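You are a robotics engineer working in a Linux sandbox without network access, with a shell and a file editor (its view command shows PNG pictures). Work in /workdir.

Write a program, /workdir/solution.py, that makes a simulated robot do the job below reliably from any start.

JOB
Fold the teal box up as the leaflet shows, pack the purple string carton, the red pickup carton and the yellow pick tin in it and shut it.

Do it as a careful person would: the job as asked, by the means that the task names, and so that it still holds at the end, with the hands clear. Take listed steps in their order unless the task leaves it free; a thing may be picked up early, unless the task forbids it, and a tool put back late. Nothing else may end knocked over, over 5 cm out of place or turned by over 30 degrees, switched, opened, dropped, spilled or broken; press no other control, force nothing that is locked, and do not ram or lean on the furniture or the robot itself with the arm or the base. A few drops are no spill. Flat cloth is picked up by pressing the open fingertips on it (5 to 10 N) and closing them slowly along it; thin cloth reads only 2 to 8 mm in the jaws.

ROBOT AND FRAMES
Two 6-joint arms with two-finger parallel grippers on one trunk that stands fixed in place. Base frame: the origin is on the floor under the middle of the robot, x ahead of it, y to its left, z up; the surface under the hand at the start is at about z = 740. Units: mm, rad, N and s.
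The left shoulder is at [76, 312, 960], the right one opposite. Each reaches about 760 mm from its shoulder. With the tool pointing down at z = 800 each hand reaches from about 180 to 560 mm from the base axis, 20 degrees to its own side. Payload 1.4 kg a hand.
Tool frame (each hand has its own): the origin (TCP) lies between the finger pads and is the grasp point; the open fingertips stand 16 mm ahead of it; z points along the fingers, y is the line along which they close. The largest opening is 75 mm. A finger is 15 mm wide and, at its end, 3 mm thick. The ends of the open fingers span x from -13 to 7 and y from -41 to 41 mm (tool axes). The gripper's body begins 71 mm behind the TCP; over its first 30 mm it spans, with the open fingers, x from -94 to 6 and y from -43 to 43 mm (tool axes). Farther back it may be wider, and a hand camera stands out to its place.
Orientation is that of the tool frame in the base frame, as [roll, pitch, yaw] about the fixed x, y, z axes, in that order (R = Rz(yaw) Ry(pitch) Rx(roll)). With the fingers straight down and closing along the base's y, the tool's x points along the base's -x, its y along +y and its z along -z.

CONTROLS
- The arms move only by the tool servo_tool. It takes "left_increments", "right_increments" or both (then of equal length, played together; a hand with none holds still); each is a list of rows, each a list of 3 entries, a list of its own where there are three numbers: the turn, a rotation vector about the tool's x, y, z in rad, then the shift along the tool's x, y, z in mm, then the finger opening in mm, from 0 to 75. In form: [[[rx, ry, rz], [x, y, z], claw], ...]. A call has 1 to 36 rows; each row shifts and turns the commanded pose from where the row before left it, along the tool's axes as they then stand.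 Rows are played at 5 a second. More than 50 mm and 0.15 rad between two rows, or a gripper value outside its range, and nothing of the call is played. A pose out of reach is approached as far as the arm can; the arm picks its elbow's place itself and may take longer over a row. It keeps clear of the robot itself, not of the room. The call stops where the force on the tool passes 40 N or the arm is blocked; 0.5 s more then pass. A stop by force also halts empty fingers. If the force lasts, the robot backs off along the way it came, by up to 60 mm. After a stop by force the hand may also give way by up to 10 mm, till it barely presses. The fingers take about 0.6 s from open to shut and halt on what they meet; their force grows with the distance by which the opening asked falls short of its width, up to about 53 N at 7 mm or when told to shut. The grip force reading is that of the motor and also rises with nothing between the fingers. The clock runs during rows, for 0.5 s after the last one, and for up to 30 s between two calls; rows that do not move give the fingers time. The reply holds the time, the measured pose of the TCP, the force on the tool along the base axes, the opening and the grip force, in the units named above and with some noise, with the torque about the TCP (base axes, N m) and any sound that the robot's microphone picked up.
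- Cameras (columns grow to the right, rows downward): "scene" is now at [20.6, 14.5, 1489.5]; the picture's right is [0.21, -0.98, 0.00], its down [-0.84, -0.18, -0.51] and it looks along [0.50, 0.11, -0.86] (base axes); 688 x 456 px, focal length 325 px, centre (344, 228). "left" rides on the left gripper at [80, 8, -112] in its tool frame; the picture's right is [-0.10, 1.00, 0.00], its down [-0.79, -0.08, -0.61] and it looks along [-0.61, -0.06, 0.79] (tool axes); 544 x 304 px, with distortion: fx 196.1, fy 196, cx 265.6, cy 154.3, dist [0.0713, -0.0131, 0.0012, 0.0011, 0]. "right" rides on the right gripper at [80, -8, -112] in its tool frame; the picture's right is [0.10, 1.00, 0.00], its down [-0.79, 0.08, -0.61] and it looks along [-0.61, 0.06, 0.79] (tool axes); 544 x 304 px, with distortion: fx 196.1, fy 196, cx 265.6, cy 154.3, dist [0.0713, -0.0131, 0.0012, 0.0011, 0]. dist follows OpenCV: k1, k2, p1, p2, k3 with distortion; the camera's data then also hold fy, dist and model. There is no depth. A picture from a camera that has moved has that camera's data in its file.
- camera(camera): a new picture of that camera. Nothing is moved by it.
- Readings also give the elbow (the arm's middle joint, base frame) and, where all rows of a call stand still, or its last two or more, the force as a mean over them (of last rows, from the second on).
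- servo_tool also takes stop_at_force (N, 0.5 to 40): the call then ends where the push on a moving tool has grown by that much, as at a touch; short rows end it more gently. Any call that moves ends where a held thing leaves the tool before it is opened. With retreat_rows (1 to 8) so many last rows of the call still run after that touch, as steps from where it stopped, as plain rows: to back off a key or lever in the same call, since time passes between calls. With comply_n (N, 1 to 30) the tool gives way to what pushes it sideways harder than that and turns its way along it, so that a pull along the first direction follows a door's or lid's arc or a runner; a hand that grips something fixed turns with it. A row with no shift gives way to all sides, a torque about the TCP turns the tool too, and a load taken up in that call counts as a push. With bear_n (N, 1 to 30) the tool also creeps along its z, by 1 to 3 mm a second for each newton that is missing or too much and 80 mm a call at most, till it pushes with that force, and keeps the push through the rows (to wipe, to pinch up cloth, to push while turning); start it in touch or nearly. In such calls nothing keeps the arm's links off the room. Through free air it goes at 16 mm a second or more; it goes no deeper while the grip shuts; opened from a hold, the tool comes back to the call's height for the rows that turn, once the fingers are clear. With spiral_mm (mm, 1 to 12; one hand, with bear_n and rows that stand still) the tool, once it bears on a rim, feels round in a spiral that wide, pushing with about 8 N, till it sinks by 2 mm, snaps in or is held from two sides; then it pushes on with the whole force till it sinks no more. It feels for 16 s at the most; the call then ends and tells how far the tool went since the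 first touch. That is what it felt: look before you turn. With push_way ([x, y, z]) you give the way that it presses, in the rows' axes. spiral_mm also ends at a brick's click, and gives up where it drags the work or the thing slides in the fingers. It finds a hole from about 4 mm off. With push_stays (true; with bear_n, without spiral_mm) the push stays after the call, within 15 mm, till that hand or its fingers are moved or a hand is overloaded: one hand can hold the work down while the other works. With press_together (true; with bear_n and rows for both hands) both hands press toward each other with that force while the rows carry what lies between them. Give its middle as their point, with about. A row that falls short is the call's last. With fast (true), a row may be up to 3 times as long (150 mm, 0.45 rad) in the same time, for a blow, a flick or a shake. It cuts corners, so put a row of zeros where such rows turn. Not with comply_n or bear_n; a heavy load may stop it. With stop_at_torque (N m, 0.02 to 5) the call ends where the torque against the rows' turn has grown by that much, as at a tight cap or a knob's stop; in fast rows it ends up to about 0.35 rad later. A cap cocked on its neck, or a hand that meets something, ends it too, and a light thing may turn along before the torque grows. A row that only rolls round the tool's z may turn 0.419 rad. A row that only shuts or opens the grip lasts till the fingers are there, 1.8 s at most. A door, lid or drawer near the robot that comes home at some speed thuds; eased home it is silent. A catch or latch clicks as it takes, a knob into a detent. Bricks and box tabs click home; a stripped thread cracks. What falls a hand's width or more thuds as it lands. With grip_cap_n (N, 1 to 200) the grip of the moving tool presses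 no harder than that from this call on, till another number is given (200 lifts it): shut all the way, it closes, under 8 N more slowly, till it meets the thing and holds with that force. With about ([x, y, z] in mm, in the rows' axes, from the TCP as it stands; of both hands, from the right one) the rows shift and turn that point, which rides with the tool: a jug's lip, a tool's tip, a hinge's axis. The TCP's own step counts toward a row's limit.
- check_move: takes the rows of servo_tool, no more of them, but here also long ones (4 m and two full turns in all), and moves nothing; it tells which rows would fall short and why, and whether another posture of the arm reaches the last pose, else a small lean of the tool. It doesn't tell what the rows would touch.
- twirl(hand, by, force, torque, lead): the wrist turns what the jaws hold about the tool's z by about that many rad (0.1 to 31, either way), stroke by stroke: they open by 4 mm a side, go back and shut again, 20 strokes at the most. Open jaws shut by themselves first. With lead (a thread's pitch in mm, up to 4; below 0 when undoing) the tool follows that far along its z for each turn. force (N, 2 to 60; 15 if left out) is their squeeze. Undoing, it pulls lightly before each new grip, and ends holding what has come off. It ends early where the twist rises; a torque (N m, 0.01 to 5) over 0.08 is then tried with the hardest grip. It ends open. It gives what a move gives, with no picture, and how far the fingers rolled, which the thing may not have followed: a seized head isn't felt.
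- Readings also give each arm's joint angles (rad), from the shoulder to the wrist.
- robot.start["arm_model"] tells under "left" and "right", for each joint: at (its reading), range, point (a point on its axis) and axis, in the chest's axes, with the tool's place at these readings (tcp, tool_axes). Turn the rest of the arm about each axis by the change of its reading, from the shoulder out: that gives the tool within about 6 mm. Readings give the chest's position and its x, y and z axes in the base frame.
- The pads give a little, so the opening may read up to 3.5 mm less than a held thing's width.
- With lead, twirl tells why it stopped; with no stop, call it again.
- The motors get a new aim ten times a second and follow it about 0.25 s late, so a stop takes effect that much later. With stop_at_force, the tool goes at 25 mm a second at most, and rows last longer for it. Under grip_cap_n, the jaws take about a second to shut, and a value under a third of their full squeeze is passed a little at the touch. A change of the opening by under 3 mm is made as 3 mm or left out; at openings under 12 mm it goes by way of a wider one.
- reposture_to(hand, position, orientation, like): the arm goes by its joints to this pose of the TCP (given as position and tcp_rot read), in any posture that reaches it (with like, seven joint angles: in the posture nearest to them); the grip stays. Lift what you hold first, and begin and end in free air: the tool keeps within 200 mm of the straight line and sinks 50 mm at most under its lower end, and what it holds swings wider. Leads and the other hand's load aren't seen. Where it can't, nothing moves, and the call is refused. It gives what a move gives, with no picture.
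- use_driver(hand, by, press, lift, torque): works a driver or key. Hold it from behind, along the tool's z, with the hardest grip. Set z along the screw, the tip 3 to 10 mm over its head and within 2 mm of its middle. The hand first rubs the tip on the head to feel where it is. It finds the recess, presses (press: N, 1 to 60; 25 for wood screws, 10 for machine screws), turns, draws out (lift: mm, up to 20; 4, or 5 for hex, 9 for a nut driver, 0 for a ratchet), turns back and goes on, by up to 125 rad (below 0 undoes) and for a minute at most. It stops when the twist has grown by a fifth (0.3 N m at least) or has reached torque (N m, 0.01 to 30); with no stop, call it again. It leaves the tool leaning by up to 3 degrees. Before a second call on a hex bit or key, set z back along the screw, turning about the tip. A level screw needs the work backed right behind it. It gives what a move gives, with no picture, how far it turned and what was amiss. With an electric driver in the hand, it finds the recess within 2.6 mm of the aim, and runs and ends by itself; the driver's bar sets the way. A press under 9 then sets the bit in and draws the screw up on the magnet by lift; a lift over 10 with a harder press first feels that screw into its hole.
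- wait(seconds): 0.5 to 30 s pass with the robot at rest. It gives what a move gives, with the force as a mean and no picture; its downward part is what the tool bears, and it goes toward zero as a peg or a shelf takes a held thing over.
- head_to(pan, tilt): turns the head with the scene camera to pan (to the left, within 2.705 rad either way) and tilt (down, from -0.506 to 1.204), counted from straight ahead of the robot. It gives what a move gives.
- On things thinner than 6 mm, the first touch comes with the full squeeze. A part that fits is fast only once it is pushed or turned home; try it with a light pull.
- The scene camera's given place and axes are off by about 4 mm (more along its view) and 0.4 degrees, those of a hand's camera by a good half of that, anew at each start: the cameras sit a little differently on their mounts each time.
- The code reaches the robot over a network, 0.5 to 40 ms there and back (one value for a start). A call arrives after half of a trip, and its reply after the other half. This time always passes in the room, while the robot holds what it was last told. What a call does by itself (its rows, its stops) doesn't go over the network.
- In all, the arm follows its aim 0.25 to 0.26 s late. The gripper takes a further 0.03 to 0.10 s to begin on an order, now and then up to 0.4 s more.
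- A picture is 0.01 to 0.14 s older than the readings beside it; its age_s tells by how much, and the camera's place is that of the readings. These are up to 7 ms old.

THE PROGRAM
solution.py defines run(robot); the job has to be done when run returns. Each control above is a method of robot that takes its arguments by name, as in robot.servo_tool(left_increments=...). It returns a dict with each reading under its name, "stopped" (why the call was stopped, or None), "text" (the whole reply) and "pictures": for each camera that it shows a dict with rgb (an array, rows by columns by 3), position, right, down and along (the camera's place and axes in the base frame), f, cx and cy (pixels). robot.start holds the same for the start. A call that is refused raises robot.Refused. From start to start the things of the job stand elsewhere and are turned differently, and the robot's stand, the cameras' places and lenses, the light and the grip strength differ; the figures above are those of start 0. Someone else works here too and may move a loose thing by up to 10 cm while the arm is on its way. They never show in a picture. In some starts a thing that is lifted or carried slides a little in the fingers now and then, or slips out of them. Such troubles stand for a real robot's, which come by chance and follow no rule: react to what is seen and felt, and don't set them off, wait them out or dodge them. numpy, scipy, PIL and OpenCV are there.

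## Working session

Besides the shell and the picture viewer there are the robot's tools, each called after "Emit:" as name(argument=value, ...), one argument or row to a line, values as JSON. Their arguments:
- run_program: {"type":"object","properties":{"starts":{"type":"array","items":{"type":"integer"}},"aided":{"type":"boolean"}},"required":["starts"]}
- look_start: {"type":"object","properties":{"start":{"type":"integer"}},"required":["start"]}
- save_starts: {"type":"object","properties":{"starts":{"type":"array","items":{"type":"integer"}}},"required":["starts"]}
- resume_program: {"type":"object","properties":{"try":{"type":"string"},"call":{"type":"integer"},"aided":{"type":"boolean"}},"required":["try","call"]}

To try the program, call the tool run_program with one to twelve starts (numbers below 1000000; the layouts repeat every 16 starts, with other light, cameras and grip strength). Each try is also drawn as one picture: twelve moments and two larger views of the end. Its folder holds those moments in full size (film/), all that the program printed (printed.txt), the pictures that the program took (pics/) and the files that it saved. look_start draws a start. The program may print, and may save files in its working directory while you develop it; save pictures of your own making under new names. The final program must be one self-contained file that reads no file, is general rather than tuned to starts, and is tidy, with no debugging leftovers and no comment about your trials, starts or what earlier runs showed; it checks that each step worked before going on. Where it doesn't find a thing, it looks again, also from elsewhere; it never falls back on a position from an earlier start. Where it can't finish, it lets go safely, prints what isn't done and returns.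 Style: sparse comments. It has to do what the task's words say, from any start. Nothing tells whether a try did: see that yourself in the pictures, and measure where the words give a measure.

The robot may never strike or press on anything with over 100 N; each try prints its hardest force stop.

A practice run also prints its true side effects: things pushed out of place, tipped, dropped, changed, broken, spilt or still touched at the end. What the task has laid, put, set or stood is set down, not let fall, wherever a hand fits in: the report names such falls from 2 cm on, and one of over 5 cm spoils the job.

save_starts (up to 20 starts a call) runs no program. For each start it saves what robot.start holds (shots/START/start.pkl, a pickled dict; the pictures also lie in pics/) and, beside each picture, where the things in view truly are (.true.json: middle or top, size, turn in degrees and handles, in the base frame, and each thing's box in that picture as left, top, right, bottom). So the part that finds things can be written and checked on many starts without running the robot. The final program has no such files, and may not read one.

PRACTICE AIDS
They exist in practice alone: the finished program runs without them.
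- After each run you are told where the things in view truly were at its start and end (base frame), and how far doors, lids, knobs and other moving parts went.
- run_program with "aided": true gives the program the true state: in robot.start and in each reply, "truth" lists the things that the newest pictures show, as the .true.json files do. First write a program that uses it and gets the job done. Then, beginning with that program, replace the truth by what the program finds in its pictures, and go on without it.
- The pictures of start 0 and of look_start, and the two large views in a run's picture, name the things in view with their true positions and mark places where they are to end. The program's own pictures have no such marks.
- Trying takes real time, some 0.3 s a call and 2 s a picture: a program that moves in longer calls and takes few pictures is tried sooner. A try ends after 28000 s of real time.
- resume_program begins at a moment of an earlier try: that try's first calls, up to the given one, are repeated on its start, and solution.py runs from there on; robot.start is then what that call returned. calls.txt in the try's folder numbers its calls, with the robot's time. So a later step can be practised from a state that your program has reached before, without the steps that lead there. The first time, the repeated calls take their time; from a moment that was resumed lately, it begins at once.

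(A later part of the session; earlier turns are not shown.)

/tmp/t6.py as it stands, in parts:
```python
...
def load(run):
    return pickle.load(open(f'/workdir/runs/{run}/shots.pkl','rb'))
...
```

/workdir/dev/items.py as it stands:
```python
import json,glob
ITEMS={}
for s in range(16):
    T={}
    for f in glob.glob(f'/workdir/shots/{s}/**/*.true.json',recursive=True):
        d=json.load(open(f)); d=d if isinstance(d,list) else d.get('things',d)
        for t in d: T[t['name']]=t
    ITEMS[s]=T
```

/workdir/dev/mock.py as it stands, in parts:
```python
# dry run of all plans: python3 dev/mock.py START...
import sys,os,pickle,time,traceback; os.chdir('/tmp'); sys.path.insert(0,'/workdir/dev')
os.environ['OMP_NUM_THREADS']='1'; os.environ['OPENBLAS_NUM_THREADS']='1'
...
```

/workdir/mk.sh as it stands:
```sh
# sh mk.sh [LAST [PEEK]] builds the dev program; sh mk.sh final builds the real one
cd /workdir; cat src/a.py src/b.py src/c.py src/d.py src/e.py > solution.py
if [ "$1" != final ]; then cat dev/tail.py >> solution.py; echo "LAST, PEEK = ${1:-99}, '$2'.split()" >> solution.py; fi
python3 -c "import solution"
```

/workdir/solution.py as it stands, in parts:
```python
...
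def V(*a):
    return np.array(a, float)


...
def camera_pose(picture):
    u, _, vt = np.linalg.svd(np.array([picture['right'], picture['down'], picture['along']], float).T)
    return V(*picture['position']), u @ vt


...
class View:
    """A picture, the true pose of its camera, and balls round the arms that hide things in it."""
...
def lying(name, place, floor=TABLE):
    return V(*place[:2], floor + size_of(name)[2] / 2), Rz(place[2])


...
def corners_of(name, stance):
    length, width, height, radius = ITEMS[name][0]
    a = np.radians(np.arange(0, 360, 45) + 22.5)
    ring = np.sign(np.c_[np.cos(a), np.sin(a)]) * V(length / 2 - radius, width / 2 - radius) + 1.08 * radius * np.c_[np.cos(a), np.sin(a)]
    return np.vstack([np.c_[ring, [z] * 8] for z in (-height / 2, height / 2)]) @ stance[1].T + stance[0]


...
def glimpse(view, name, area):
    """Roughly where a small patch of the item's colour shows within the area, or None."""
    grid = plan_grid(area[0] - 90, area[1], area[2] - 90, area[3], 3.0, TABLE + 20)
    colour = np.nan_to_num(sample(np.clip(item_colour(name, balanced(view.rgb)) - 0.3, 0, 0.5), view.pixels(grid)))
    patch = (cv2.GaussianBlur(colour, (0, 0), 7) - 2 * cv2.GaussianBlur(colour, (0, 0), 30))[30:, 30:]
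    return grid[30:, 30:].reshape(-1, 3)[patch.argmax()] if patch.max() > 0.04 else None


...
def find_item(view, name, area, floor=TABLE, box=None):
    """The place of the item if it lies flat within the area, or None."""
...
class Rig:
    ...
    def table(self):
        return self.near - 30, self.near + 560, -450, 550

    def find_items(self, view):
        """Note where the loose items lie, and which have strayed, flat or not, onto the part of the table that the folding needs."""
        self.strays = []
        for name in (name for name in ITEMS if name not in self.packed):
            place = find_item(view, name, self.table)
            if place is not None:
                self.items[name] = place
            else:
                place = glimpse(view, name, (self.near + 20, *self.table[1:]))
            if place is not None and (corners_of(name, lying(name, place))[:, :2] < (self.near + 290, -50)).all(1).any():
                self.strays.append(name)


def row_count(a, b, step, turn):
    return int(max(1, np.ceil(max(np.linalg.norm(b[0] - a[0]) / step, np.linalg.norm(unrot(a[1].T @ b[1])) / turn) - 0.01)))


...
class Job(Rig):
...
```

```bash
cd /workdir && python3 - <<'E'
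import sys; sys.path.insert(0,'/workdir/dev'); from sub import *
cut('d','    def find_items(self, view):','\n\ndef row_count','''    def find_items(self, view):
        """Note where the loose items lie, and which have strayed, flat or not, onto the part of the table that the folding needs."""
        self.strays = []
        for name in (name for name in ITEMS if name not in self.packed):
            place = find_item(view, name, self.table)
            if place is None:
                middle = glimpse(view, name, (self.near + 20, *self.table[1:]))
                if middle is None:
                    continue
                place = V(*middle[:2], 0)
            else:
                self.items[name] = place
            if (corners_of(name, lying(name, place))[:, :2] < (self.near + 290, -50)).all(1).any():
                self.strays.append(name)
''')
E
sh mk.sh final; (python3 dev/mock.py 5 | tail -4 | cut -c1-200 & python3 dev/mock.py 11 | grep -c FAIL; wait); python3 - <<'E'
import sys, json, cv2, pickle, numpy as np
sys.path.insert(0,'/workdir'); from solution import *
class R: start=pickle.load(open('/workdir/shots/101/start.pkl','rb'))
j=Job(R); j.near=250
for n in ('035','047','059'):
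    f=f'/workdir/runs/089_start101/pics/{n}_scene.png'; p=json.load(open(f[:-3]+'json')); p['rgb']=cv2.imread(f)[...,::-1].copy()
    j.find_items(View(p,camera_pose(p),np.array([[0,0,0,1.]]))); print(n,j.strays)
E
tail -3 solution.py; cp solution.py /tmp/solution_096.py; rm -rf /tmp/src_096; cp -r src /tmp/src_096
```

```text
0
22 pack the purple string | 564s cpu 0 | [ 395. -150.  -20.] lay_ready w0.20 r0.20; is_handy w0.11 r0.13; pack w0.11 r0.13; pack w0.11 r0.13
23 pack the red pickup ca | 587s cpu 0 | [ 395. -150.  -20.] lay_ready w0.20 r0.20; is_handy w0.18 r0.19; pack w0.18 r0.19; pack w0.18 r0.19
24 pack the yellow pick t | 609s cpu 0 | [ 395. -150.  -20.] lay_ready w0.20 r0.20; is_handy w0.17 r0.20; pack w0.17 r0.20; pack w0.17 r0.20
25 shut the lid | 665s cpu 1 | [ 425. -115.   -3.] spot [ 425. -115.   -3.] 0.3s; arrange w0.20 r0.20
035 []
047 ['red pickup carton']
059 ['red pickup carton']
            print('Not done:', '; '.join(what for what, _ in steps[k:]))
            return
    print('The box is folded, packed and shut.')
```

Emit:
run_program(
  starts=[105,106,107,108,109,110,111,112,113,114,115,116],
)

```text
start 105: the program ran to its end; ended at 915 s after 355 calls; force stops 0; side effects: none; picture: runs/096_start105/film.png
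truly, at the start (base frame, mm): teal box middle [497.0, -84.0, 741.0], turned 176.0 degrees; purple string carton middle [506.0, 246.0, 750.0], turned -82.0 degrees; teal box inside top [497.0, -86.0, 743.0], turned 176.0 degrees; red pickup carton middle [345.0, 164.0, 753.0], turned -68.0 degrees; yellow pick tin middle [597.0, 203.0, 749.0], turned 107.0 degrees; teal box right side middle [369.0, -76.0, 741.0], turned to 0.0 degrees (shut 90.0, open 0.0); teal box right back ear middle [362.0, -194.0, 741.0], turned to 0.0 degrees (shut 90.0, open 0.0); teal box right front ear middle [377.0, 41.0, 741.0], turned to -0.0 degrees (shut 90.0, open 0.0); teal box inner wall middle [508.0, 93.0, 741.0], turned to -0.0 degrees (shut 90.0, open 0.0); teal box wall top middle [507.0, 63.0, 741.0], turned to -0.0 degrees (shut 90.0, open 0.0); teal box front wall middle [505.0, 34.0, 741.0], turned to -0.0 degrees (shut 90.0, open 0.0); teal box right lid wing middle [365.0, -311.0, 741.0], turned to 0.0 degrees (shut 90.0, open 0.0); teal box back wall middle [490.0, -203.0, 741.0], turned to -0.0 degrees (shut 90.0, open 0.0); caddy middle [500.0, 440.0, 756.0], turned -90.0 degrees; teal box lid middle [483.0, -315.0, 741.0], turned to 0.0 degrees (shut 90.0, open 0.0); teal box left front ear middle [632.0, 25.0, 741.0], turned to -0.0 degrees (shut 90.0, open 0.0)
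truly, at the end (base frame, mm): teal box middle [434.0, -102.0, 741.0], turned 177.0 degrees; purple string carton middle [426.0, -152.0, 753.0], turned -2.0 degrees; teal box inside top [434.0, -104.0, 743.0], turned 177.0 degrees; red pickup carton middle [470.0, -79.0, 756.0], turned -3.0 degrees; yellow pick tin middle [383.0, -76.0, 752.0], turned 179.0 degrees; caddy middle [500.0, 440.0, 756.0], turned -90.0 degrees; teal box right back ear middle [357.0, -186.0, 768.0], turned to 89.8 degrees (shut 90.0, open 0.0); teal box back wall middle [429.0, -194.0, 768.0], turned to 90.2 degrees (shut 90.0, open 0.0)
truly, parts that move: teal box right side turns from 90 (shut) to 0 (open) degrees: 0 at the start, -7.2 to 148.3 on the way, 89.4 at the end; teal box right back ear turns from 90 (shut) to 0 (open) degrees: 0 at the start, -33.9 to 149.4 on the way, 89.8 at the end; teal box right front ear turns from 90 (shut) to 0 (open) degrees: -0 at the start, -34 to 149.2 on the way, 89.6 at the end; teal box inner wall turns from 90 (shut) to 0 (open) degrees: -0 at the start, -0 to 109 on the way, 93.3 at the end; teal box wall top turns from 90 (shut) to 0 (open) degrees: -0 at the start, -0 to 97.5 on the way, 85.9 at the end; teal box front wall turns from 90 (shut) to 0 (open) degrees: -0 at the start, -2.3 to 90.5 on the way, 89.5 at the end; teal box right lid wing turns from 90 (shut) to 0 (open) degrees: 0 at the start, 0 to 152 on the way, 90.2 at the end; teal box back wall turns from 90 (shut) to 0 (open) degrees: -0 at the start, -2 to 90.5 on the way, 90.2 at the end
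The box is folded, packed and shut.

start 106: the program ran to its end; ended at 1053 s after 417 calls; force stops 1, the hardest at 40 N; side effects: none; picture: runs/096_start106/film.png
truly, at the start (base frame, mm): teal box middle [467.0, -91.0, 741.0], turned 157.0 degrees; purple string carton middle [458.0, 285.0, 750.0], turned 90.0 degrees; teal box inside top [466.0, -92.0, 743.0], turned 157.0 degrees; red pickup carton middle [363.0, 221.0, 753.0], turned -100.0 degrees; yellow pick tin middle [609.0, 233.0, 749.0], turned 47.0 degrees; teal box right side middle [349.0, -40.0, 741.0], turned to 0.0 degrees (shut 90.0, open 0.0); teal box right back ear middle [303.0, -148.0, 741.0], turned to 0.0 degrees (shut 90.0, open 0.0); teal box right front ear middle [395.0, 68.0, 741.0], turned to -0.0 degrees (shut 90.0, open 0.0); teal box right lid wing middle [266.0, -260.0, 741.0], turned to 0.0 degrees (shut 90.0, open 0.0); teal box back wall middle [420.0, -199.0, 741.0], turned to -0.0 degrees (shut 90.0, open 0.0); teal box inner wall middle [537.0, 73.0, 741.0], turned to -0.0 degrees (shut 90.0, open 0.0); teal box front wall middle [513.0, 18.0, 741.0], turned to -0.0 degrees (shut 90.0, open 0.0); teal box wall top middle [525.0, 46.0, 741.0], turned to -0.0 degrees (shut 90.0, open 0.0); teal box lid middle [376.0, -303.0, 741.0], turned to -0.0 degrees (shut 90.0, open 0.0); teal box left side middle [585.0, -141.0, 741.0], turned to 0.0 degrees (shut 90.0, open 0.0); teal box left back ear middle [538.0, -249.0, 741.0], turned to 0.0 degrees (shut 90.0, open 0.0)
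truly, at the end (base frame, mm): yellow pick tin middle [370.0, -90.0, 752.0], turned -5.0 degrees; caddy middle [500.0, 490.0, 756.0], turned -90.0 degrees
truly, parts that move: teal box right side turns from 90 (shut) to 0 (open) degrees: 0 at the start, -6.7 to 147.6 on the way, 89.4 at the end; teal box right back ear turns from 90 (shut) to 0 (open) degrees: 0 at the start, -31.2 to 149 on the way, 90 at the end; teal box right front ear turns from 90 (shut) to 0 (open) degrees: -0 at the start, -31.2 to 148.8 on the way, 89.6 at the end; teal box right lid wing turns from 90 (shut) to 0 (open) degrees: 0 at the start, -1.4 to 152.9 on the way, 90.7 at the end; teal box back wall turns from 90 (shut) to 0 (open) degrees: -0 at the start, -2.4 to 90.5 on the way, 89.7 at the end; teal box inner wall turns from 90 (shut) to 0 (open) degrees: -0 at the start, -0 to 109.9 on the way, 96.1 at the end; teal box front wall turns from 90 (shut) to 0 (open) degrees: -0 at the start, -2.2 to 90.7 on the way, 89.5 at the end; teal box wall top turns from 90 (shut) to 0 (open) degrees: -0 at the start, -0 to 97.5 on the way, 83.1 at the end
Setback while trying to fold the far wing in: the far wing springs back too far.
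Setback while trying to pack the purple string carton: the purple string carton does not lie well inside.
The box is folded, packed and shut.

start 107: the program ran to its end; ended at 903 s after 339 calls; force stops 0; side effects: none; picture: runs/096_start107/film.png
truly, at the start (base frame, mm): teal box middle [463.0, -275.0, 741.0], turned 178.0 degrees; purple string carton middle [480.0, 65.0, 750.0], turned 57.0 degrees; teal box inside top [463.0, -277.0, 743.0], turned 178.0 degrees; red pickup carton middle [326.0, 52.0, 753.0], turned 90.0 degrees; yellow pick tin middle [589.0, -2.0, 749.0], turned 166.0 degrees; teal box right side middle [335.0, -270.0, 741.0], turned to 0.0 degrees (shut 90.0, open 0.0); teal box right back ear middle [330.0, -387.0, 741.0], turned to 0.0 degrees (shut 90.0, open 0.0); teal box right front ear middle [340.0, -152.0, 741.0], turned to -0.0 degrees (shut 90.0, open 0.0); caddy middle [450.0, 290.0, 756.0], turned -90.0 degrees; teal box back wall middle [458.0, -393.0, 741.0], turned to -0.0 degrees (shut 90.0, open 0.0); teal box front wall middle [468.0, -157.0, 741.0], turned to -0.0 degrees (shut 90.0, open 0.0); teal box wall top middle [469.0, -127.0, 741.0], turned to -0.0 degrees (shut 90.0, open 0.0); teal box right lid wing middle [335.0, -505.0, 741.0], turned to 0.0 degrees (shut 90.0, open 0.0); teal box inner wall middle [470.0, -98.0, 741.0], turned to -0.0 degrees (shut 90.0, open 0.0); teal box left side middle [591.0, -280.0, 741.0], turned to 0.0 degrees (shut 90.0, open 0.0); teal box lid middle [453.0, -506.0, 741.0], turned to 0.0 degrees (shut 90.0, open 0.0)
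truly, at the end (base frame, mm): red pickup carton middle [453.0, -108.0, 756.0], turned 175.0 degrees; yellow pick tin middle [366.0, -104.0, 752.0], turned 174.0 degrees; caddy middle [450.0, 290.0, 756.0], turned -90.0 degrees
truly, parts that move: teal box right side turns from 90 (shut) to 0 (open) degrees: 0 at the start, -4 to 148.1 on the way, 89.3 at the end; teal box right back ear turns from 90 (shut) to 0 (open) degrees: 0 at the start, -27.9 to 149.5 on the way, 89.4 at the end; teal box right front ear turns from 90 (shut) to 0 (open) degrees: -0 at the start, -27.8 to 149.5 on the way, 89.6 at the end; teal box back wall turns from 90 (shut) to 0 (open) degrees: -0 at the start, -2.3 to 90.5 on the way, 87.5 at the end; teal box front wall turns from 90 (shut) to 0 (open) degrees: -0 at the start, -2.7 to 90.6 on the way, 89.5 at the end; teal box wall top turns from 90 (shut) to 0 (open) degrees: -0 at the start, -0 to 97.4 on the way, 84.2 at the end; teal box right lid wing turns from 90 (shut) to 0 (open) degrees: 0 at the start, 0 to 151.9 on the way, 90.1 at the end; teal box inner wall turns from 90 (shut) to 0 (open) degrees: -0 at the start, -0 to 111.2 on the way, 95 at the end
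The box is folded, packed and shut.

start 108: the program ran to its end; ended at 848 s after 330 calls; force stops 0; side effects: none; picture: runs/096_start108/film.png
truly, at the start (base frame, mm): teal box middle [385.0, -103.0, 741.0], turned 175.0 degrees; purple string carton middle [433.0, 239.0, 750.0], turned 83.0 degrees; teal box inside top [384.0, -105.0, 743.0], turned 175.0 degrees; red pickup carton middle [308.0, 204.0, 753.0], turned 78.0 degrees; yellow pick tin middle [551.0, 213.0, 749.0], turned -179.0 degrees; teal box right side middle [257.0, -93.0, 741.0], turned to 0.0 degrees (shut 90.0, open 0.0); teal box right front ear middle [266.0, 24.0, 741.0], turned to -0.0 degrees (shut 90.0, open 0.0); teal box front wall middle [394.0, 15.0, 741.0], turned to -0.0 degrees (shut 90.0, open 0.0); teal box right back ear middle [248.0, -210.0, 741.0], turned to 0.0 degrees (shut 90.0, open 0.0); teal box wall top middle [397.0, 45.0, 741.0], turned to -0.0 degrees (shut 90.0, open 0.0); teal box inner wall middle [399.0, 74.0, 741.0], turned to -0.0 degrees (shut 90.0, open 0.0); teal box back wall middle [375.0, -221.0, 741.0], turned to -0.0 degrees (shut 90.0, open 0.0); teal box left side middle [512.0, -113.0, 741.0], turned to 0.0 degrees (shut 90.0, open 0.0); teal box left front ear middle [522.0, 4.0, 741.0], turned to -0.0 degrees (shut 90.0, open 0.0); teal box right lid wing middle [248.0, -328.0, 741.0], turned to 0.0 degrees (shut 90.0, open 0.0); caddy middle [450.0, 440.0, 756.0], turned -90.0 degrees
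truly, at the end (base frame, mm): yellow pick tin middle [374.0, -95.0, 752.0], turned 176.0 degrees; caddy middle [450.0, 440.0, 756.0], turned -90.0 degrees; teal box back wall middle [417.0, -212.0, 768.0], turned to 87.6 degrees (shut 90.0, open 0.0)
truly, parts that move: teal box right side turns from 90 (shut) to 0 (open) degrees: 0 at the start, -4.8 to 148.1 on the way, 89.8 at the end; teal box right front ear turns from 90 (shut) to 0 (open) degrees: -0 at the start, -33.8 to 149.1 on the way, 89.6 at the end; teal box front wall turns from 90 (shut) to 0 (open) degrees: -0 at the start, -0.4 to 90.6 on the way, 89.5 at the end; teal box right back ear turns from 90 (shut) to 0 (open) degrees: 0 at the start, -33.7 to 149.1 on the way, 89.5 at the end; teal box wall top turns from 90 (shut) to 0 (open) degrees: -0 at the start, -0 to 98 on the way, 88.1 at the end; teal box inner wall turns from 90 (shut) to 0 (open) degrees: -0 at the start, -0 to 112.8 on the way, 91.2 at the end; teal box back wall turns from 90 (shut) to 0 (open) degrees: -0 at the start, -2.9 to 90.5 on the way, 87.6 at the end; teal box left side turns from 90 (shut) to 0 (open) degrees: 0 at the start, 0 to 150.2 on the way, 90 at the end
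The box is folded, packed and shut.

start 109: the program ran to its end; ended at 895 s after 345 calls; force stops 0; side effects: none; picture: runs/096_start109/film.png
truly, at the start (base frame, mm): teal box middle [426.0, -109.0, 741.0], turned 176.0 degrees; purple string carton middle [493.0, 240.0, 750.0], turned 107.0 degrees; teal box inside top [426.0, -111.0, 743.0], turned 176.0 degrees; red pickup carton middle [368.0, 161.0, 753.0], turned 169.0 degrees; yellow pick tin middle [606.0, 185.0, 749.0], turned 130.0 degrees; teal box right side middle [298.0, -100.0, 741.0], turned to 0.0 degrees (shut 90.0, open 0.0); teal box right back ear middle [291.0, -218.0, 741.0], turned to 0.0 degrees (shut 90.0, open 0.0); teal box back wall middle [418.0, -227.0, 741.0], turned to -0.0 degrees (shut 90.0, open 0.0); teal box right front ear middle [307.0, 17.0, 741.0], turned to -0.0 degrees (shut 90.0, open 0.0); teal box front wall middle [435.0, 9.0, 741.0], turned to -0.0 degrees (shut 90.0, open 0.0); teal box inner wall middle [439.0, 68.0, 741.0], turned to -0.0 degrees (shut 90.0, open 0.0); teal box right lid wing middle [293.0, -335.0, 741.0], turned to 0.0 degrees (shut 90.0, open 0.0); caddy middle [450.0, 440.0, 756.0], turned -90.0 degrees; teal box wall top middle [437.0, 39.0, 741.0], turned to -0.0 degrees (shut 90.0, open 0.0); teal box lid middle [410.0, -340.0, 741.0], turned to 0.0 degrees (shut 90.0, open 0.0); teal box left side middle [554.0, -118.0, 741.0], turned to 0.0 degrees (shut 90.0, open 0.0)
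truly, at the end (base frame, mm): purple string carton middle [414.0, -167.0, 753.0], turned 176.0 degrees; yellow pick tin middle [374.0, -90.0, 752.0], turned 176.0 degrees; caddy middle [450.0, 440.0, 756.0], turned -90.0 degrees; teal box right back ear middle [348.0, -199.0, 768.0], turned to 89.5 degrees (shut 90.0, open 0.0); teal box back wall middle [420.0, -208.0, 768.0], turned to 87.5 degrees (shut 90.0, open 0.0)
truly, parts that move: teal box right side turns from 90 (shut) to 0 (open) degrees: 0 at the start, -4.2 to 147.9 on the way, 89.9 at the end; teal box right back ear turns from 90 (shut) to 0 (open) degrees: 0 at the start, -27.8 to 149.8 on the way, 89.5 at the end; teal box back wall turns from 90 (shut) to 0 (open) degrees: -0 at the start, -1.9 to 90.5 on the way, 87.5 at the end; teal box right front ear turns from 90 (shut) to 0 (open) degrees: -0 at the start, -27.8 to 149.2 on the way, 89.6 at the end; teal box front wall turns from 90 (shut) to 0 (open) degrees: -0 at the start, -1.3 to 90.6 on the way, 89.5 at the end; teal box inner wall turns from 90 (shut) to 0 (open) degrees: -0 at the start, -0 to 112.4 on the way, 90.8 at the end; teal box right lid wing turns from 90 (shut) to 0 (open) degrees: 0 at the start, 0 to 152.1 on the way, 90.2 at the end; teal box wall top turns from 90 (shut) to 0 (open) degrees: -0 at the start, -0 to 98 on the way, 88.5 at the end
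The box is folded, packed and shut.

start 110: the program ran to its end; ended at 890 s after 340 calls; force stops 0; side effects: none; picture: runs/096_start110/film.png
truly, at the start (base frame, mm): teal box middle [467.0, -186.0, 741.0], turned 176.0 degrees; purple string carton middle [396.0, 158.0, 750.0], turned -78.0 degrees; teal box inside top [467.0, -187.0, 743.0], turned 176.0 degrees; red pickup carton middle [311.0, 123.0, 753.0], turned -86.0 degrees; yellow pick tin middle [525.0, 174.0, 749.0], turned 151.0 degrees; teal box right side middle [339.0, -176.0, 741.0], turned to 0.0 degrees (shut 90.0, open 0.0); teal box right front ear middle [348.0, -59.0, 741.0], turned to -0.0 degrees (shut 90.0, open 0.0); teal box right back ear middle [331.0, -294.0, 741.0], turned to 0.0 degrees (shut 90.0, open 0.0); teal box front wall middle [476.0, -68.0, 741.0], turned to -0.0 degrees (shut 90.0, open 0.0); teal box back wall middle [458.0, -304.0, 741.0], turned to -0.0 degrees (shut 90.0, open 0.0); teal box wall top middle [478.0, -38.0, 741.0], turned to -0.0 degrees (shut 90.0, open 0.0); teal box inner wall middle [480.0, -9.0, 741.0], turned to -0.0 degrees (shut 90.0, open 0.0); teal box right lid wing middle [332.0, -411.0, 741.0], turned to 0.0 degrees (shut 90.0, open 0.0); teal box left side middle [595.0, -195.0, 741.0], turned to 0.0 degrees (shut 90.0, open 0.0); teal box lid middle [450.0, -416.0, 741.0], turned to 0.0 degrees (shut 90.0, open 0.0); teal box left front ear middle [603.0, -78.0, 741.0], turned to -0.0 degrees (shut 90.0, open 0.0)
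truly, at the end (base frame, mm): teal box middle [415.0, -117.0, 741.0], turned 176.0 degrees; purple string carton middle [410.0, -169.0, 753.0], turned -3.0 degrees; yellow pick tin middle [367.0, -91.0, 752.0], turned 176.0 degrees; caddy middle [450.0, 390.0, 756.0], turned -90.0 degrees; teal box back wall middle [409.0, -209.0, 768.0], turned to 87.5 degrees (shut 90.0, open 0.0)
truly, parts that move: teal box right side turns from 90 (shut) to 0 (open) degrees: 0 at the start, -3.9 to 146.5 on the way, 89.4 at the end; teal box right front ear turns from 90 (shut) to 0 (open) degrees: -0 at the start, -27.9 to 149 on the way, 89.6 at the end; teal box right back ear turns from 90 (shut) to 0 (open) degrees: 0 at the start, -27.9 to 149.4 on the way, 89.4 at the end; teal box front wall turns from 90 (shut) to 0 (open) degrees: -0 at the start, -1.6 to 90.6 on the way, 89.5 at the end; teal box back wall turns from 90 (shut) to 0 (open) degrees: -0 at the start, -1.8 to 90.5 on the way, 87.5 at the end; teal box wall top turns from 90 (shut) to 0 (open) degrees: -0 at the start, -0 to 97.8 on the way, 86.6 at the end; teal box inner wall turns from 90 (shut) to 0 (open) degrees: -0 at the start, -1.5 to 109.7 on the way, 92.6 at the end; teal box right lid wing turns from 90 (shut) to 0 (open) degrees: 0 at the start, 0 to 153.3 on the way, 91 at the end
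Setback while trying to pack the purple string carton: the purple string carton is not where it was.
The box is folded, packed and shut.

start 111: the program ran to its end; ended at 882 s after 352 calls; force stops 0; side effects: none; picture: runs/096_start111/film.png
truly, at the start (base frame, mm): teal box middle [472.0, -116.0, 741.0], turned 174.0 degrees; purple string carton middle [491.0, 149.0, 750.0], turned 21.0 degrees; teal box inside top [472.0, -118.0, 743.0], turned 174.0 degrees; red pickup carton middle [362.0, 146.0, 753.0], turned -67.0 degrees; yellow pick tin middle [636.0, 211.0, 749.0], turned -49.0 degrees; teal box right front ear middle [356.0, 13.0, 741.0], turned to -0.0 degrees (shut 90.0, open 0.0); teal box right side middle [344.0, -104.0, 741.0], turned to 0.0 degrees (shut 90.0, open 0.0); teal box inner wall middle [489.0, 61.0, 741.0], turned to -0.0 degrees (shut 90.0, open 0.0); teal box right back ear middle [333.0, -221.0, 741.0], turned to 0.0 degrees (shut 90.0, open 0.0); teal box wall top middle [486.0, 31.0, 741.0], turned to -0.0 degrees (shut 90.0, open 0.0); teal box front wall middle [483.0, 2.0, 741.0], turned to -0.0 degrees (shut 90.0, open 0.0); teal box back wall middle [460.0, -234.0, 741.0], turned to -0.0 degrees (shut 90.0, open 0.0); teal box right lid wing middle [332.0, -338.0, 741.0], turned to 0.0 degrees (shut 90.0, open 0.0); caddy middle [500.0, 390.0, 756.0], turned -90.0 degrees; teal box lid middle [449.0, -346.0, 741.0], turned to 0.0 degrees (shut 90.0, open 0.0); teal box left front ear middle [611.0, -12.0, 741.0], turned to -0.0 degrees (shut 90.0, open 0.0)
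truly, at the end (base frame, mm): purple string carton middle [417.0, -171.0, 753.0], turned -3.0 degrees; yellow pick tin middle [368.0, -94.0, 752.0], turned -4.0 degrees; caddy middle [500.0, 390.0, 756.0], turned -90.0 degrees; teal box back wall middle [414.0, -213.0, 768.0], turned to 87.6 degrees (shut 90.0, open 0.0)
truly, parts that move: teal box right front ear turns from 90 (shut) to 0 (open) degrees: -0 at the start, -27.8 to 148.9 on the way, 89.6 at the end; teal box right side turns from 90 (shut) to 0 (open) degrees: 0 at the start, -5.2 to 147.7 on the way, 89.5 at the end; teal box inner wall turns from 90 (shut) to 0 (open) degrees: -0 at the start, -0 to 107.9 on the way, 90 at the end; teal box right back ear turns from 90 (shut) to 0 (open) degrees: 0 at the start, -27.8 to 149.1 on the way, 89.5 at the end; teal box wall top turns from 90 (shut) to 0 (open) degrees: -0 at the start, -0 to 97.9 on the way, 89.2 at the end; teal box front wall turns from 90 (shut) to 0 (open) degrees: -0 at the start, -1.1 to 90.6 on the way, 89.5 at the end; teal box back wall turns from 90 (shut) to 0 (open) degrees: -0 at the start, -1.6 to 90.5 on the way, 87.6 at the end; teal box right lid wing turns from 90 (shut) to 0 (open) degrees: 0 at the start, 0 to 152.6 on the way, 90.5 at the end
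Setback while trying to pack the purple string carton: the purple string carton is not where it was.
The box is folded, packed and shut.

start 112: the program ran to its end; ended at 896 s after 355 calls; force stops 0; side effects: none; picture: runs/096_start112/film.png
truly, at the start (base frame, mm): teal box middle [500.0, -110.0, 741.0], turned 166.0 degrees; purple string carton middle [521.0, 194.0, 750.0], turned 102.0 degrees; teal box inside top [500.0, -112.0, 743.0], turned 166.0 degrees; red pickup carton middle [395.0, 247.0, 753.0], turned 86.0 degrees; yellow pick tin middle [615.0, 166.0, 749.0], turned 29.0 degrees; teal box right side middle [376.0, -79.0, 741.0], turned to 0.0 degrees (shut 90.0, open 0.0); teal box right back ear middle [348.0, -193.0, 741.0], turned to 0.0 degrees (shut 90.0, open 0.0); teal box right front ear middle [405.0, 35.0, 741.0], turned to -0.0 degrees (shut 90.0, open 0.0); teal box right lid wing middle [329.0, -310.0, 741.0], turned to 0.0 degrees (shut 90.0, open 0.0); teal box back wall middle [472.0, -225.0, 741.0], turned to -0.0 degrees (shut 90.0, open 0.0); teal box inner wall middle [543.0, 62.0, 741.0], turned to -0.0 degrees (shut 90.0, open 0.0); teal box wall top middle [536.0, 33.0, 741.0], turned to -0.0 degrees (shut 90.0, open 0.0); teal box front wall middle [529.0, 4.0, 741.0], turned to -0.0 degrees (shut 90.0, open 0.0); caddy middle [500.0, 440.0, 756.0], turned -90.0 degrees; teal box lid middle [444.0, -335.0, 741.0], turned to 0.0 degrees (shut 90.0, open 0.0)
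truly, at the end (base frame, mm): yellow pick tin middle [377.0, -91.0, 752.0], turned -5.0 degrees; caddy middle [500.0, 440.0, 756.0], turned -90.0 degrees; teal box back wall middle [415.0, -209.0, 768.0], turned to 90.3 degrees (shut 90.0, open 0.0)
truly, parts that move: teal box right side turns from 90 (shut) to 0 (open) degrees: 0 at the start, -4.1 to 147 on the way, 89.4 at the end; teal box right back ear turns from 90 (shut) to 0 (open) degrees: 0 at the start, -28.3 to 149.4 on the way, 89.8 at the end; teal box right front ear turns from 90 (shut) to 0 (open) degrees: -0 at the start, -28.3 to 148.9 on the way, 89.6 at the end; teal box right lid wing turns from 90 (shut) to 0 (open) degrees: 0 at the start, -0.9 to 152.1 on the way, 90.2 at the end; teal box back wall turns from 90 (shut) to 0 (open) degrees: -0 at the start, -1.8 to 90.5 on the way, 90.3 at the end; teal box inner wall turns from 90 (shut) to 0 (open) degrees: -0 at the start, -0 to 110.2 on the way, 97 at the end; teal box wall top turns from 90 (shut) to 0 (open) degrees: -0 at the start, -0 to 97.6 on the way, 82.2 at the end; teal box front wall turns from 90 (shut) to 0 (open) degrees: -0 at the start, -0.9 to 90.6 on the way, 89.6 at the end
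The box is folded, packed and shut.

start 113: the program ran to its end; ended at 835 s after 325 calls; force stops 0; side effects: none; picture: runs/096_start113/film.png
truly, at the start (base frame, mm): teal box middle [424.0, -125.0, 741.0], turned -177.0 degrees; purple string carton middle [483.0, 184.0, 750.0], turned -95.0 degrees; teal box inside top [424.0, -127.0, 743.0], turned -177.0 degrees; red pickup carton middle [396.0, 186.0, 753.0], turned -102.0 degrees; yellow pick tin middle [656.0, 148.0, 749.0], turned -2.0 degrees; teal box right side middle [296.0, -132.0, 741.0], turned to -0.0 degrees (shut 90.0, open 0.0); teal box right front ear middle [290.0, -14.0, 741.0], turned to -0.0 degrees (shut 90.0, open 0.0); teal box right back ear middle [302.0, -249.0, 741.0], turned to 0.0 degrees (shut 90.0, open 0.0); teal box inner wall middle [415.0, 52.0, 741.0], turned to -0.0 degrees (shut 90.0, open 0.0); teal box front wall middle [418.0, -7.0, 741.0], turned to -0.0 degrees (shut 90.0, open 0.0); teal box back wall middle [430.0, -243.0, 741.0], turned to -0.0 degrees (shut 90.0, open 0.0); teal box wall top middle [416.0, 23.0, 741.0], turned to -0.0 degrees (shut 90.0, open 0.0); teal box right lid wing middle [318.0, -366.0, 741.0], turned to 0.0 degrees (shut 90.0, open 0.0); teal box left side middle [552.0, -118.0, 741.0], turned to 0.0 degrees (shut 90.0, open 0.0); teal box lid middle [436.0, -356.0, 741.0], turned to 0.0 degrees (shut 90.0, open 0.0); teal box left front ear middle [546.0, -1.0, 741.0], turned to -0.0 degrees (shut 90.0, open 0.0)
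truly, at the end (base frame, mm): yellow pick tin middle [370.0, -103.0, 752.0], turned -4.0 degrees; caddy middle [500.0, 440.0, 756.0], turned -90.0 degrees
truly, parts that move: teal box right side turns from 90 (shut) to 0 (open) degrees: -0 at the start, -4.1 to 147 on the way, 89.6 at the end; teal box right front ear turns from 90 (shut) to 0 (open) degrees: -0 at the start, -26.1 to 149 on the way, 89.6 at the end; teal box right back ear turns from 90 (shut) to 0 (open) degrees: 0 at the start, -26.4 to 149.7 on the way, 89.5 at the end; teal box inner wall turns from 90 (shut) to 0 (open) degrees: -0 at the start, -2.3 to 109.9 on the way, 90.1 at the end; teal box front wall turns from 90 (shut) to 0 (open) degrees: -0 at the start, -1.2 to 90.6 on the way, 89.5 at the end; teal box back wall turns from 90 (shut) to 0 (open) degrees: -0 at the start, -1.4 to 90.5 on the way, 87.7 at the end; teal box wall top turns from 90 (shut) to 0 (open) degrees: -0 at the start, -0 to 98 on the way, 89.2 at the end; teal box right lid wing turns from 90 (shut) to 0 (open) degrees: 0 at the start, 0 to 152.7 on the way, 90.4 at the end
The box is folded, packed and shut.

start 114: the program ran to its end; ended at 934 s after 360 calls; force stops 0; side effects: none; picture: runs/096_start114/film.png
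truly, at the start (base frame, mm): teal box middle [418.0, -189.0, 741.0], turned 163.0 degrees; purple string carton middle [600.0, 76.0, 750.0], turned 0.0 degrees; teal box inside top [418.0, -191.0, 743.0], turned 163.0 degrees; red pickup carton middle [455.0, 86.0, 753.0], turned 3.0 degrees; yellow pick tin middle [401.0, 172.0, 749.0], turned -155.0 degrees; teal box right side middle [296.0, -151.0, 741.0], turned to 0.0 degrees (shut 90.0, open 0.0); teal box right front ear middle [331.0, -39.0, 741.0], turned to -0.0 degrees (shut 90.0, open 0.0); teal box right back ear middle [261.0, -263.0, 741.0], turned to 0.0 degrees (shut 90.0, open 0.0); teal box inner wall middle [471.0, -20.0, 741.0], turned to -0.0 degrees (shut 90.0, open 0.0); teal box back wall middle [383.0, -302.0, 741.0], turned to -0.0 degrees (shut 90.0, open 0.0); teal box front wall middle [453.0, -76.0, 741.0], turned to -0.0 degrees (shut 90.0, open 0.0); teal box wall top middle [462.0, -48.0, 741.0], turned to -0.0 degrees (shut 90.0, open 0.0); caddy middle [450.0, 340.0, 756.0], turned -90.0 degrees; teal box right lid wing middle [236.0, -378.0, 741.0], turned to 0.0 degrees (shut 90.0, open 0.0); teal box left side middle [541.0, -227.0, 741.0], turned to 0.0 degrees (shut 90.0, open 0.0); teal box lid middle [349.0, -410.0, 741.0], turned to 0.0 degrees (shut 90.0, open 0.0)
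truly, at the end (base frame, mm): yellow pick tin middle [387.0, -88.0, 752.0], turned 176.0 degrees; caddy middle [450.0, 340.0, 756.0], turned -90.0 degrees; teal box back wall middle [424.0, -208.0, 768.0], turned to 90.0 degrees (shut 90.0, open 0.0)
truly, parts that move: teal box right side turns from 90 (shut) to 0 (open) degrees: 0 at the start, -4.4 to 145.6 on the way, 89.4 at the end; teal box right front ear turns from 90 (shut) to 0 (open) degrees: -0 at the start, -26.2 to 148.6 on the way, 89.6 at the end; teal box right back ear turns from 90 (shut) to 0 (open) degrees: 0 at the start, -26.2 to 149.3 on the way, 89.6 at the end; teal box inner wall turns from 90 (shut) to 0 (open) degrees: -0 at the start, -0 to 110.6 on the way, 95 at the end; teal box back wall turns from 90 (shut) to 0 (open) degrees: -0 at the start, -1.9 to 90.5 on the way, 90 at the end; teal box front wall turns from 90 (shut) to 0 (open) degrees: -0 at the start, -1.9 to 90.6 on the way, 89.5 at the end; teal box wall top turns from 90 (shut) to 0 (open) degrees: -0 at the start, -0 to 98.2 on the way, 84.2 at the end; teal box right lid wing turns from 90 (shut) to 0 (open) degrees: 0 at the start, 0 to 151.5 on the way, 89.9 at the end
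Setback while trying to lay the blank out: a pose was out of reach.
The box is folded, packed and shut.

start 115: the program ran to its end; ended at 895 s after 346 calls; force stops 1, the hardest at 40 N; side effects: none; picture: runs/096_start115/film.png
truly, at the start (base frame, mm): teal box middle [361.0, -186.0, 741.0], turned 174.0 degrees; purple string carton middle [429.0, 146.0, 750.0], turned 104.0 degrees; teal box inside top [361.0, -188.0, 743.0], turned 174.0 degrees; red pickup carton middle [255.0, 42.0, 753.0], turned 66.0 degrees; yellow pick tin middle [274.0, 173.0, 749.0], turned 62.0 degrees; teal box back wall middle [349.0, -304.0, 741.0], turned to -0.0 degrees (shut 90.0, open 0.0); teal box right side middle [234.0, -173.0, 741.0], turned to 0.0 degrees (shut 90.0, open 0.0); teal box inner wall middle [380.0, -9.0, 741.0], turned to -0.0 degrees (shut 90.0, open 0.0); teal box right back ear middle [222.0, -290.0, 741.0], turned to 0.0 degrees (shut 90.0, open 0.0); teal box wall top middle [377.0, -39.0, 741.0], turned to -0.0 degrees (shut 90.0, open 0.0); teal box front wall middle [373.0, -68.0, 741.0], turned to -0.0 degrees (shut 90.0, open 0.0); teal box left side middle [489.0, -199.0, 741.0], turned to 0.0 degrees (shut 90.0, open 0.0); teal box right front ear middle [246.0, -56.0, 741.0], turned to -0.0 degrees (shut 90.0, open 0.0); teal box left back ear middle [476.0, -316.0, 741.0], turned to 0.0 degrees (shut 90.0, open 0.0); teal box lid middle [337.0, -416.0, 741.0], turned to 0.0 degrees (shut 90.0, open 0.0); teal box left front ear middle [501.0, -82.0, 741.0], turned to -0.0 degrees (shut 90.0, open 0.0)
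truly, at the end (base frame, mm): purple string carton middle [419.0, -174.0, 753.0], turned 176.0 degrees; yellow pick tin middle [376.0, -95.0, 752.0], turned 175.0 degrees; caddy middle [400.0, 340.0, 756.0], turned -90.0 degrees; teal box right back ear middle [346.0, -207.0, 768.0], turned to 89.6 degrees (shut 90.0, open 0.0); teal box back wall middle [418.0, -216.0, 768.0], turned to 89.2 degrees (shut 90.0, open 0.0)
truly, parts that move: teal box back wall turns from 90 (shut) to 0 (open) degrees: -0 at the start, -2 to 90.5 on the way, 89.2 at the end; teal box right side turns from 90 (shut) to 0 (open) degrees: 0 at the start, -5.6 to 147 on the way, 89.3 at the end; teal box inner wall turns from 90 (shut) to 0 (open) degrees: -0 at the start, -0 to 108.9 on the way, 94.6 at the end; teal box right back ear turns from 90 (shut) to 0 (open) degrees: 0 at the start, -26.3 to 149.4 on the way, 89.6 at the end; teal box wall top turns from 90 (shut) to 0 (open) degrees: -0 at the start, -0 to 97.7 on the way, 84.6 at the end; teal box front wall turns from 90 (shut) to 0 (open) degrees: -0 at the start, -0.7 to 90.6 on the way, 89.5 at the end; teal box left side turns from 90 (shut) to 0 (open) degrees: 0 at the start, 0 to 150.5 on the way, 89.3 at the end; teal box right front ear turns from 90 (shut) to 0 (open) degrees: -0 at the start, -25.9 to 148.8 on the way, 89.6 at the end
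The box is folded, packed and shut.

start 116: the program ran to its end; ended at 1050 s after 406 calls; force stops 0; side effects: none; picture: runs/096_start116/film.png
truly, at the start (base frame, mm): teal box middle [490.0, -215.0, 741.0], turned 159.0 degrees; purple string carton middle [501.0, 70.0, 750.0], turned 39.0 degrees; teal box inside top [490.0, -217.0, 743.0], turned 159.0 degrees; red pickup carton middle [354.0, 7.0, 753.0], turned -75.0 degrees; yellow pick tin middle [645.0, 39.0, 749.0], turned 64.0 degrees; teal box right side middle [371.0, -169.0, 741.0], turned to 0.0 degrees (shut 90.0, open 0.0); teal box right back ear middle [328.0, -278.0, 741.0], turned to 0.0 degrees (shut 90.0, open 0.0); teal box right front ear middle [413.0, -59.0, 741.0], turned to -0.0 degrees (shut 90.0, open 0.0); teal box back wall middle [447.0, -325.0, 741.0], turned to -0.0 degrees (shut 90.0, open 0.0); teal box front wall middle [533.0, -105.0, 741.0], turned to -0.0 degrees (shut 90.0, open 0.0); teal box wall top middle [544.0, -77.0, 741.0], turned to -0.0 degrees (shut 90.0, open 0.0); teal box right lid wing middle [295.0, -391.0, 741.0], turned to 0.0 degrees (shut 90.0, open 0.0); teal box inner wall middle [555.0, -50.0, 741.0], turned to -0.0 degrees (shut 90.0, open 0.0); teal box lid middle [406.0, -431.0, 741.0], turned to 0.0 degrees (shut 90.0, open 0.0); teal box left side middle [610.0, -262.0, 741.0], turned to 0.0 degrees (shut 90.0, open 0.0); caddy middle [500.0, 290.0, 756.0], turned -90.0 degrees
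truly, at the end (base frame, mm): yellow pick tin middle [383.0, -96.0, 752.0], turned 85.0 degrees; caddy middle [500.0, 290.0, 756.0], turned -90.0 degrees
truly, parts that move: teal box right side turns from 90 (shut) to 0 (open) degrees: 0 at the start, -4.1 to 147.7 on the way, 89.4 at the end; teal box right back ear turns from 90 (shut) to 0 (open) degrees: 0 at the start, -27.8 to 149.1 on the way, 90 at the end; teal box right front ear turns from 90 (shut) to 0 (open) degrees: -0 at the start, -27.8 to 149.9 on the way, 89.6 at the end; teal box back wall turns from 90 (shut) to 0 (open) degrees: -0 at the start, -1.6 to 90.5 on the way, 90.5 at the end; teal box front wall turns from 90 (shut) to 0 (open) degrees: -0 at the start, -1.1 to 90.6 on the way, 89.5 at the end; teal box wall top turns from 90 (shut) to 0 (open) degrees: -0 at the start, -0 to 97.1 on the way, 83.9 at the end; teal box right lid wing turns from 90 (shut) to 0 (open) degrees: 0 at the start, 0 to 153.2 on the way, 91 at the end; teal box inner wall turns from 90 (shut) to 0 (open) degrees: -0 at the start, -0 to 109.2 on the way, 95.3 at the end
The box is folded, packed and shut.
```

```bash
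cd /workdir; cat dev/ends.py; python3 dev/ends.py 096; ls runs/096_start106 runs/096_start106/film; grep -n -i "stop\|force" runs/096_start106/calls.txt runs/096_start115/calls.txt | head
```

```text
import sys, glob, json, cv2, numpy as np
runs=sorted(glob.glob('/workdir/runs/%s_*'%sys.argv[1])); tiles=[]
for d in runs:
    pics=sorted(glob.glob(d+'/pics/*_scene.png'))
    row=[]
    for f in (pics[-3],pics[-1]):
        im=cv2.imread(f); b,g,r=[c.astype(int) for c in cv2.split(im)]
        m=((np.minimum(g,b)-r)>25).astype(np.uint8); m[:130]=0; m[:,:200]=0
        n,lab,st,ce=cv2.connectedComponentsWithStats(cv2.morphologyEx(m,cv2.MORPH_CLOSE,np.ones((9,9)))); k=1+st[1:,4].argmax()
        x=int(st[k,0]-20); y=int(ce[k][1]-62)
        t=cv2.resize(im[y:y+124,x:x+124],None,fx=2,fy=2,interpolation=cv2.INTER_CUBIC); row.append(t)
    t=np.hstack(row); cv2.putText(t,d.split('start')[1],(4,20),0,0.7,(0,0,255),2); tiles.append(t)
while len(tiles)%3: tiles.append(tiles[0]*0)
cv2.imwrite('/tmp/ends.png',np.vstack([np.hstack(tiles[i:i+3]) for i in range(0,len(tiles),3)]))
runs/096_start106:
calls.txt
film
film.png
pics
printed.txt
solution.py

runs/096_start106/film:
00_0s.png
01_86s.png
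02_190s.png
03_368s.png
04_473s.png
05_625s.png
06_746s.png
07_791s.png
08_817s.png
09_941s.png
10_995s.png
11_1053s.png
```

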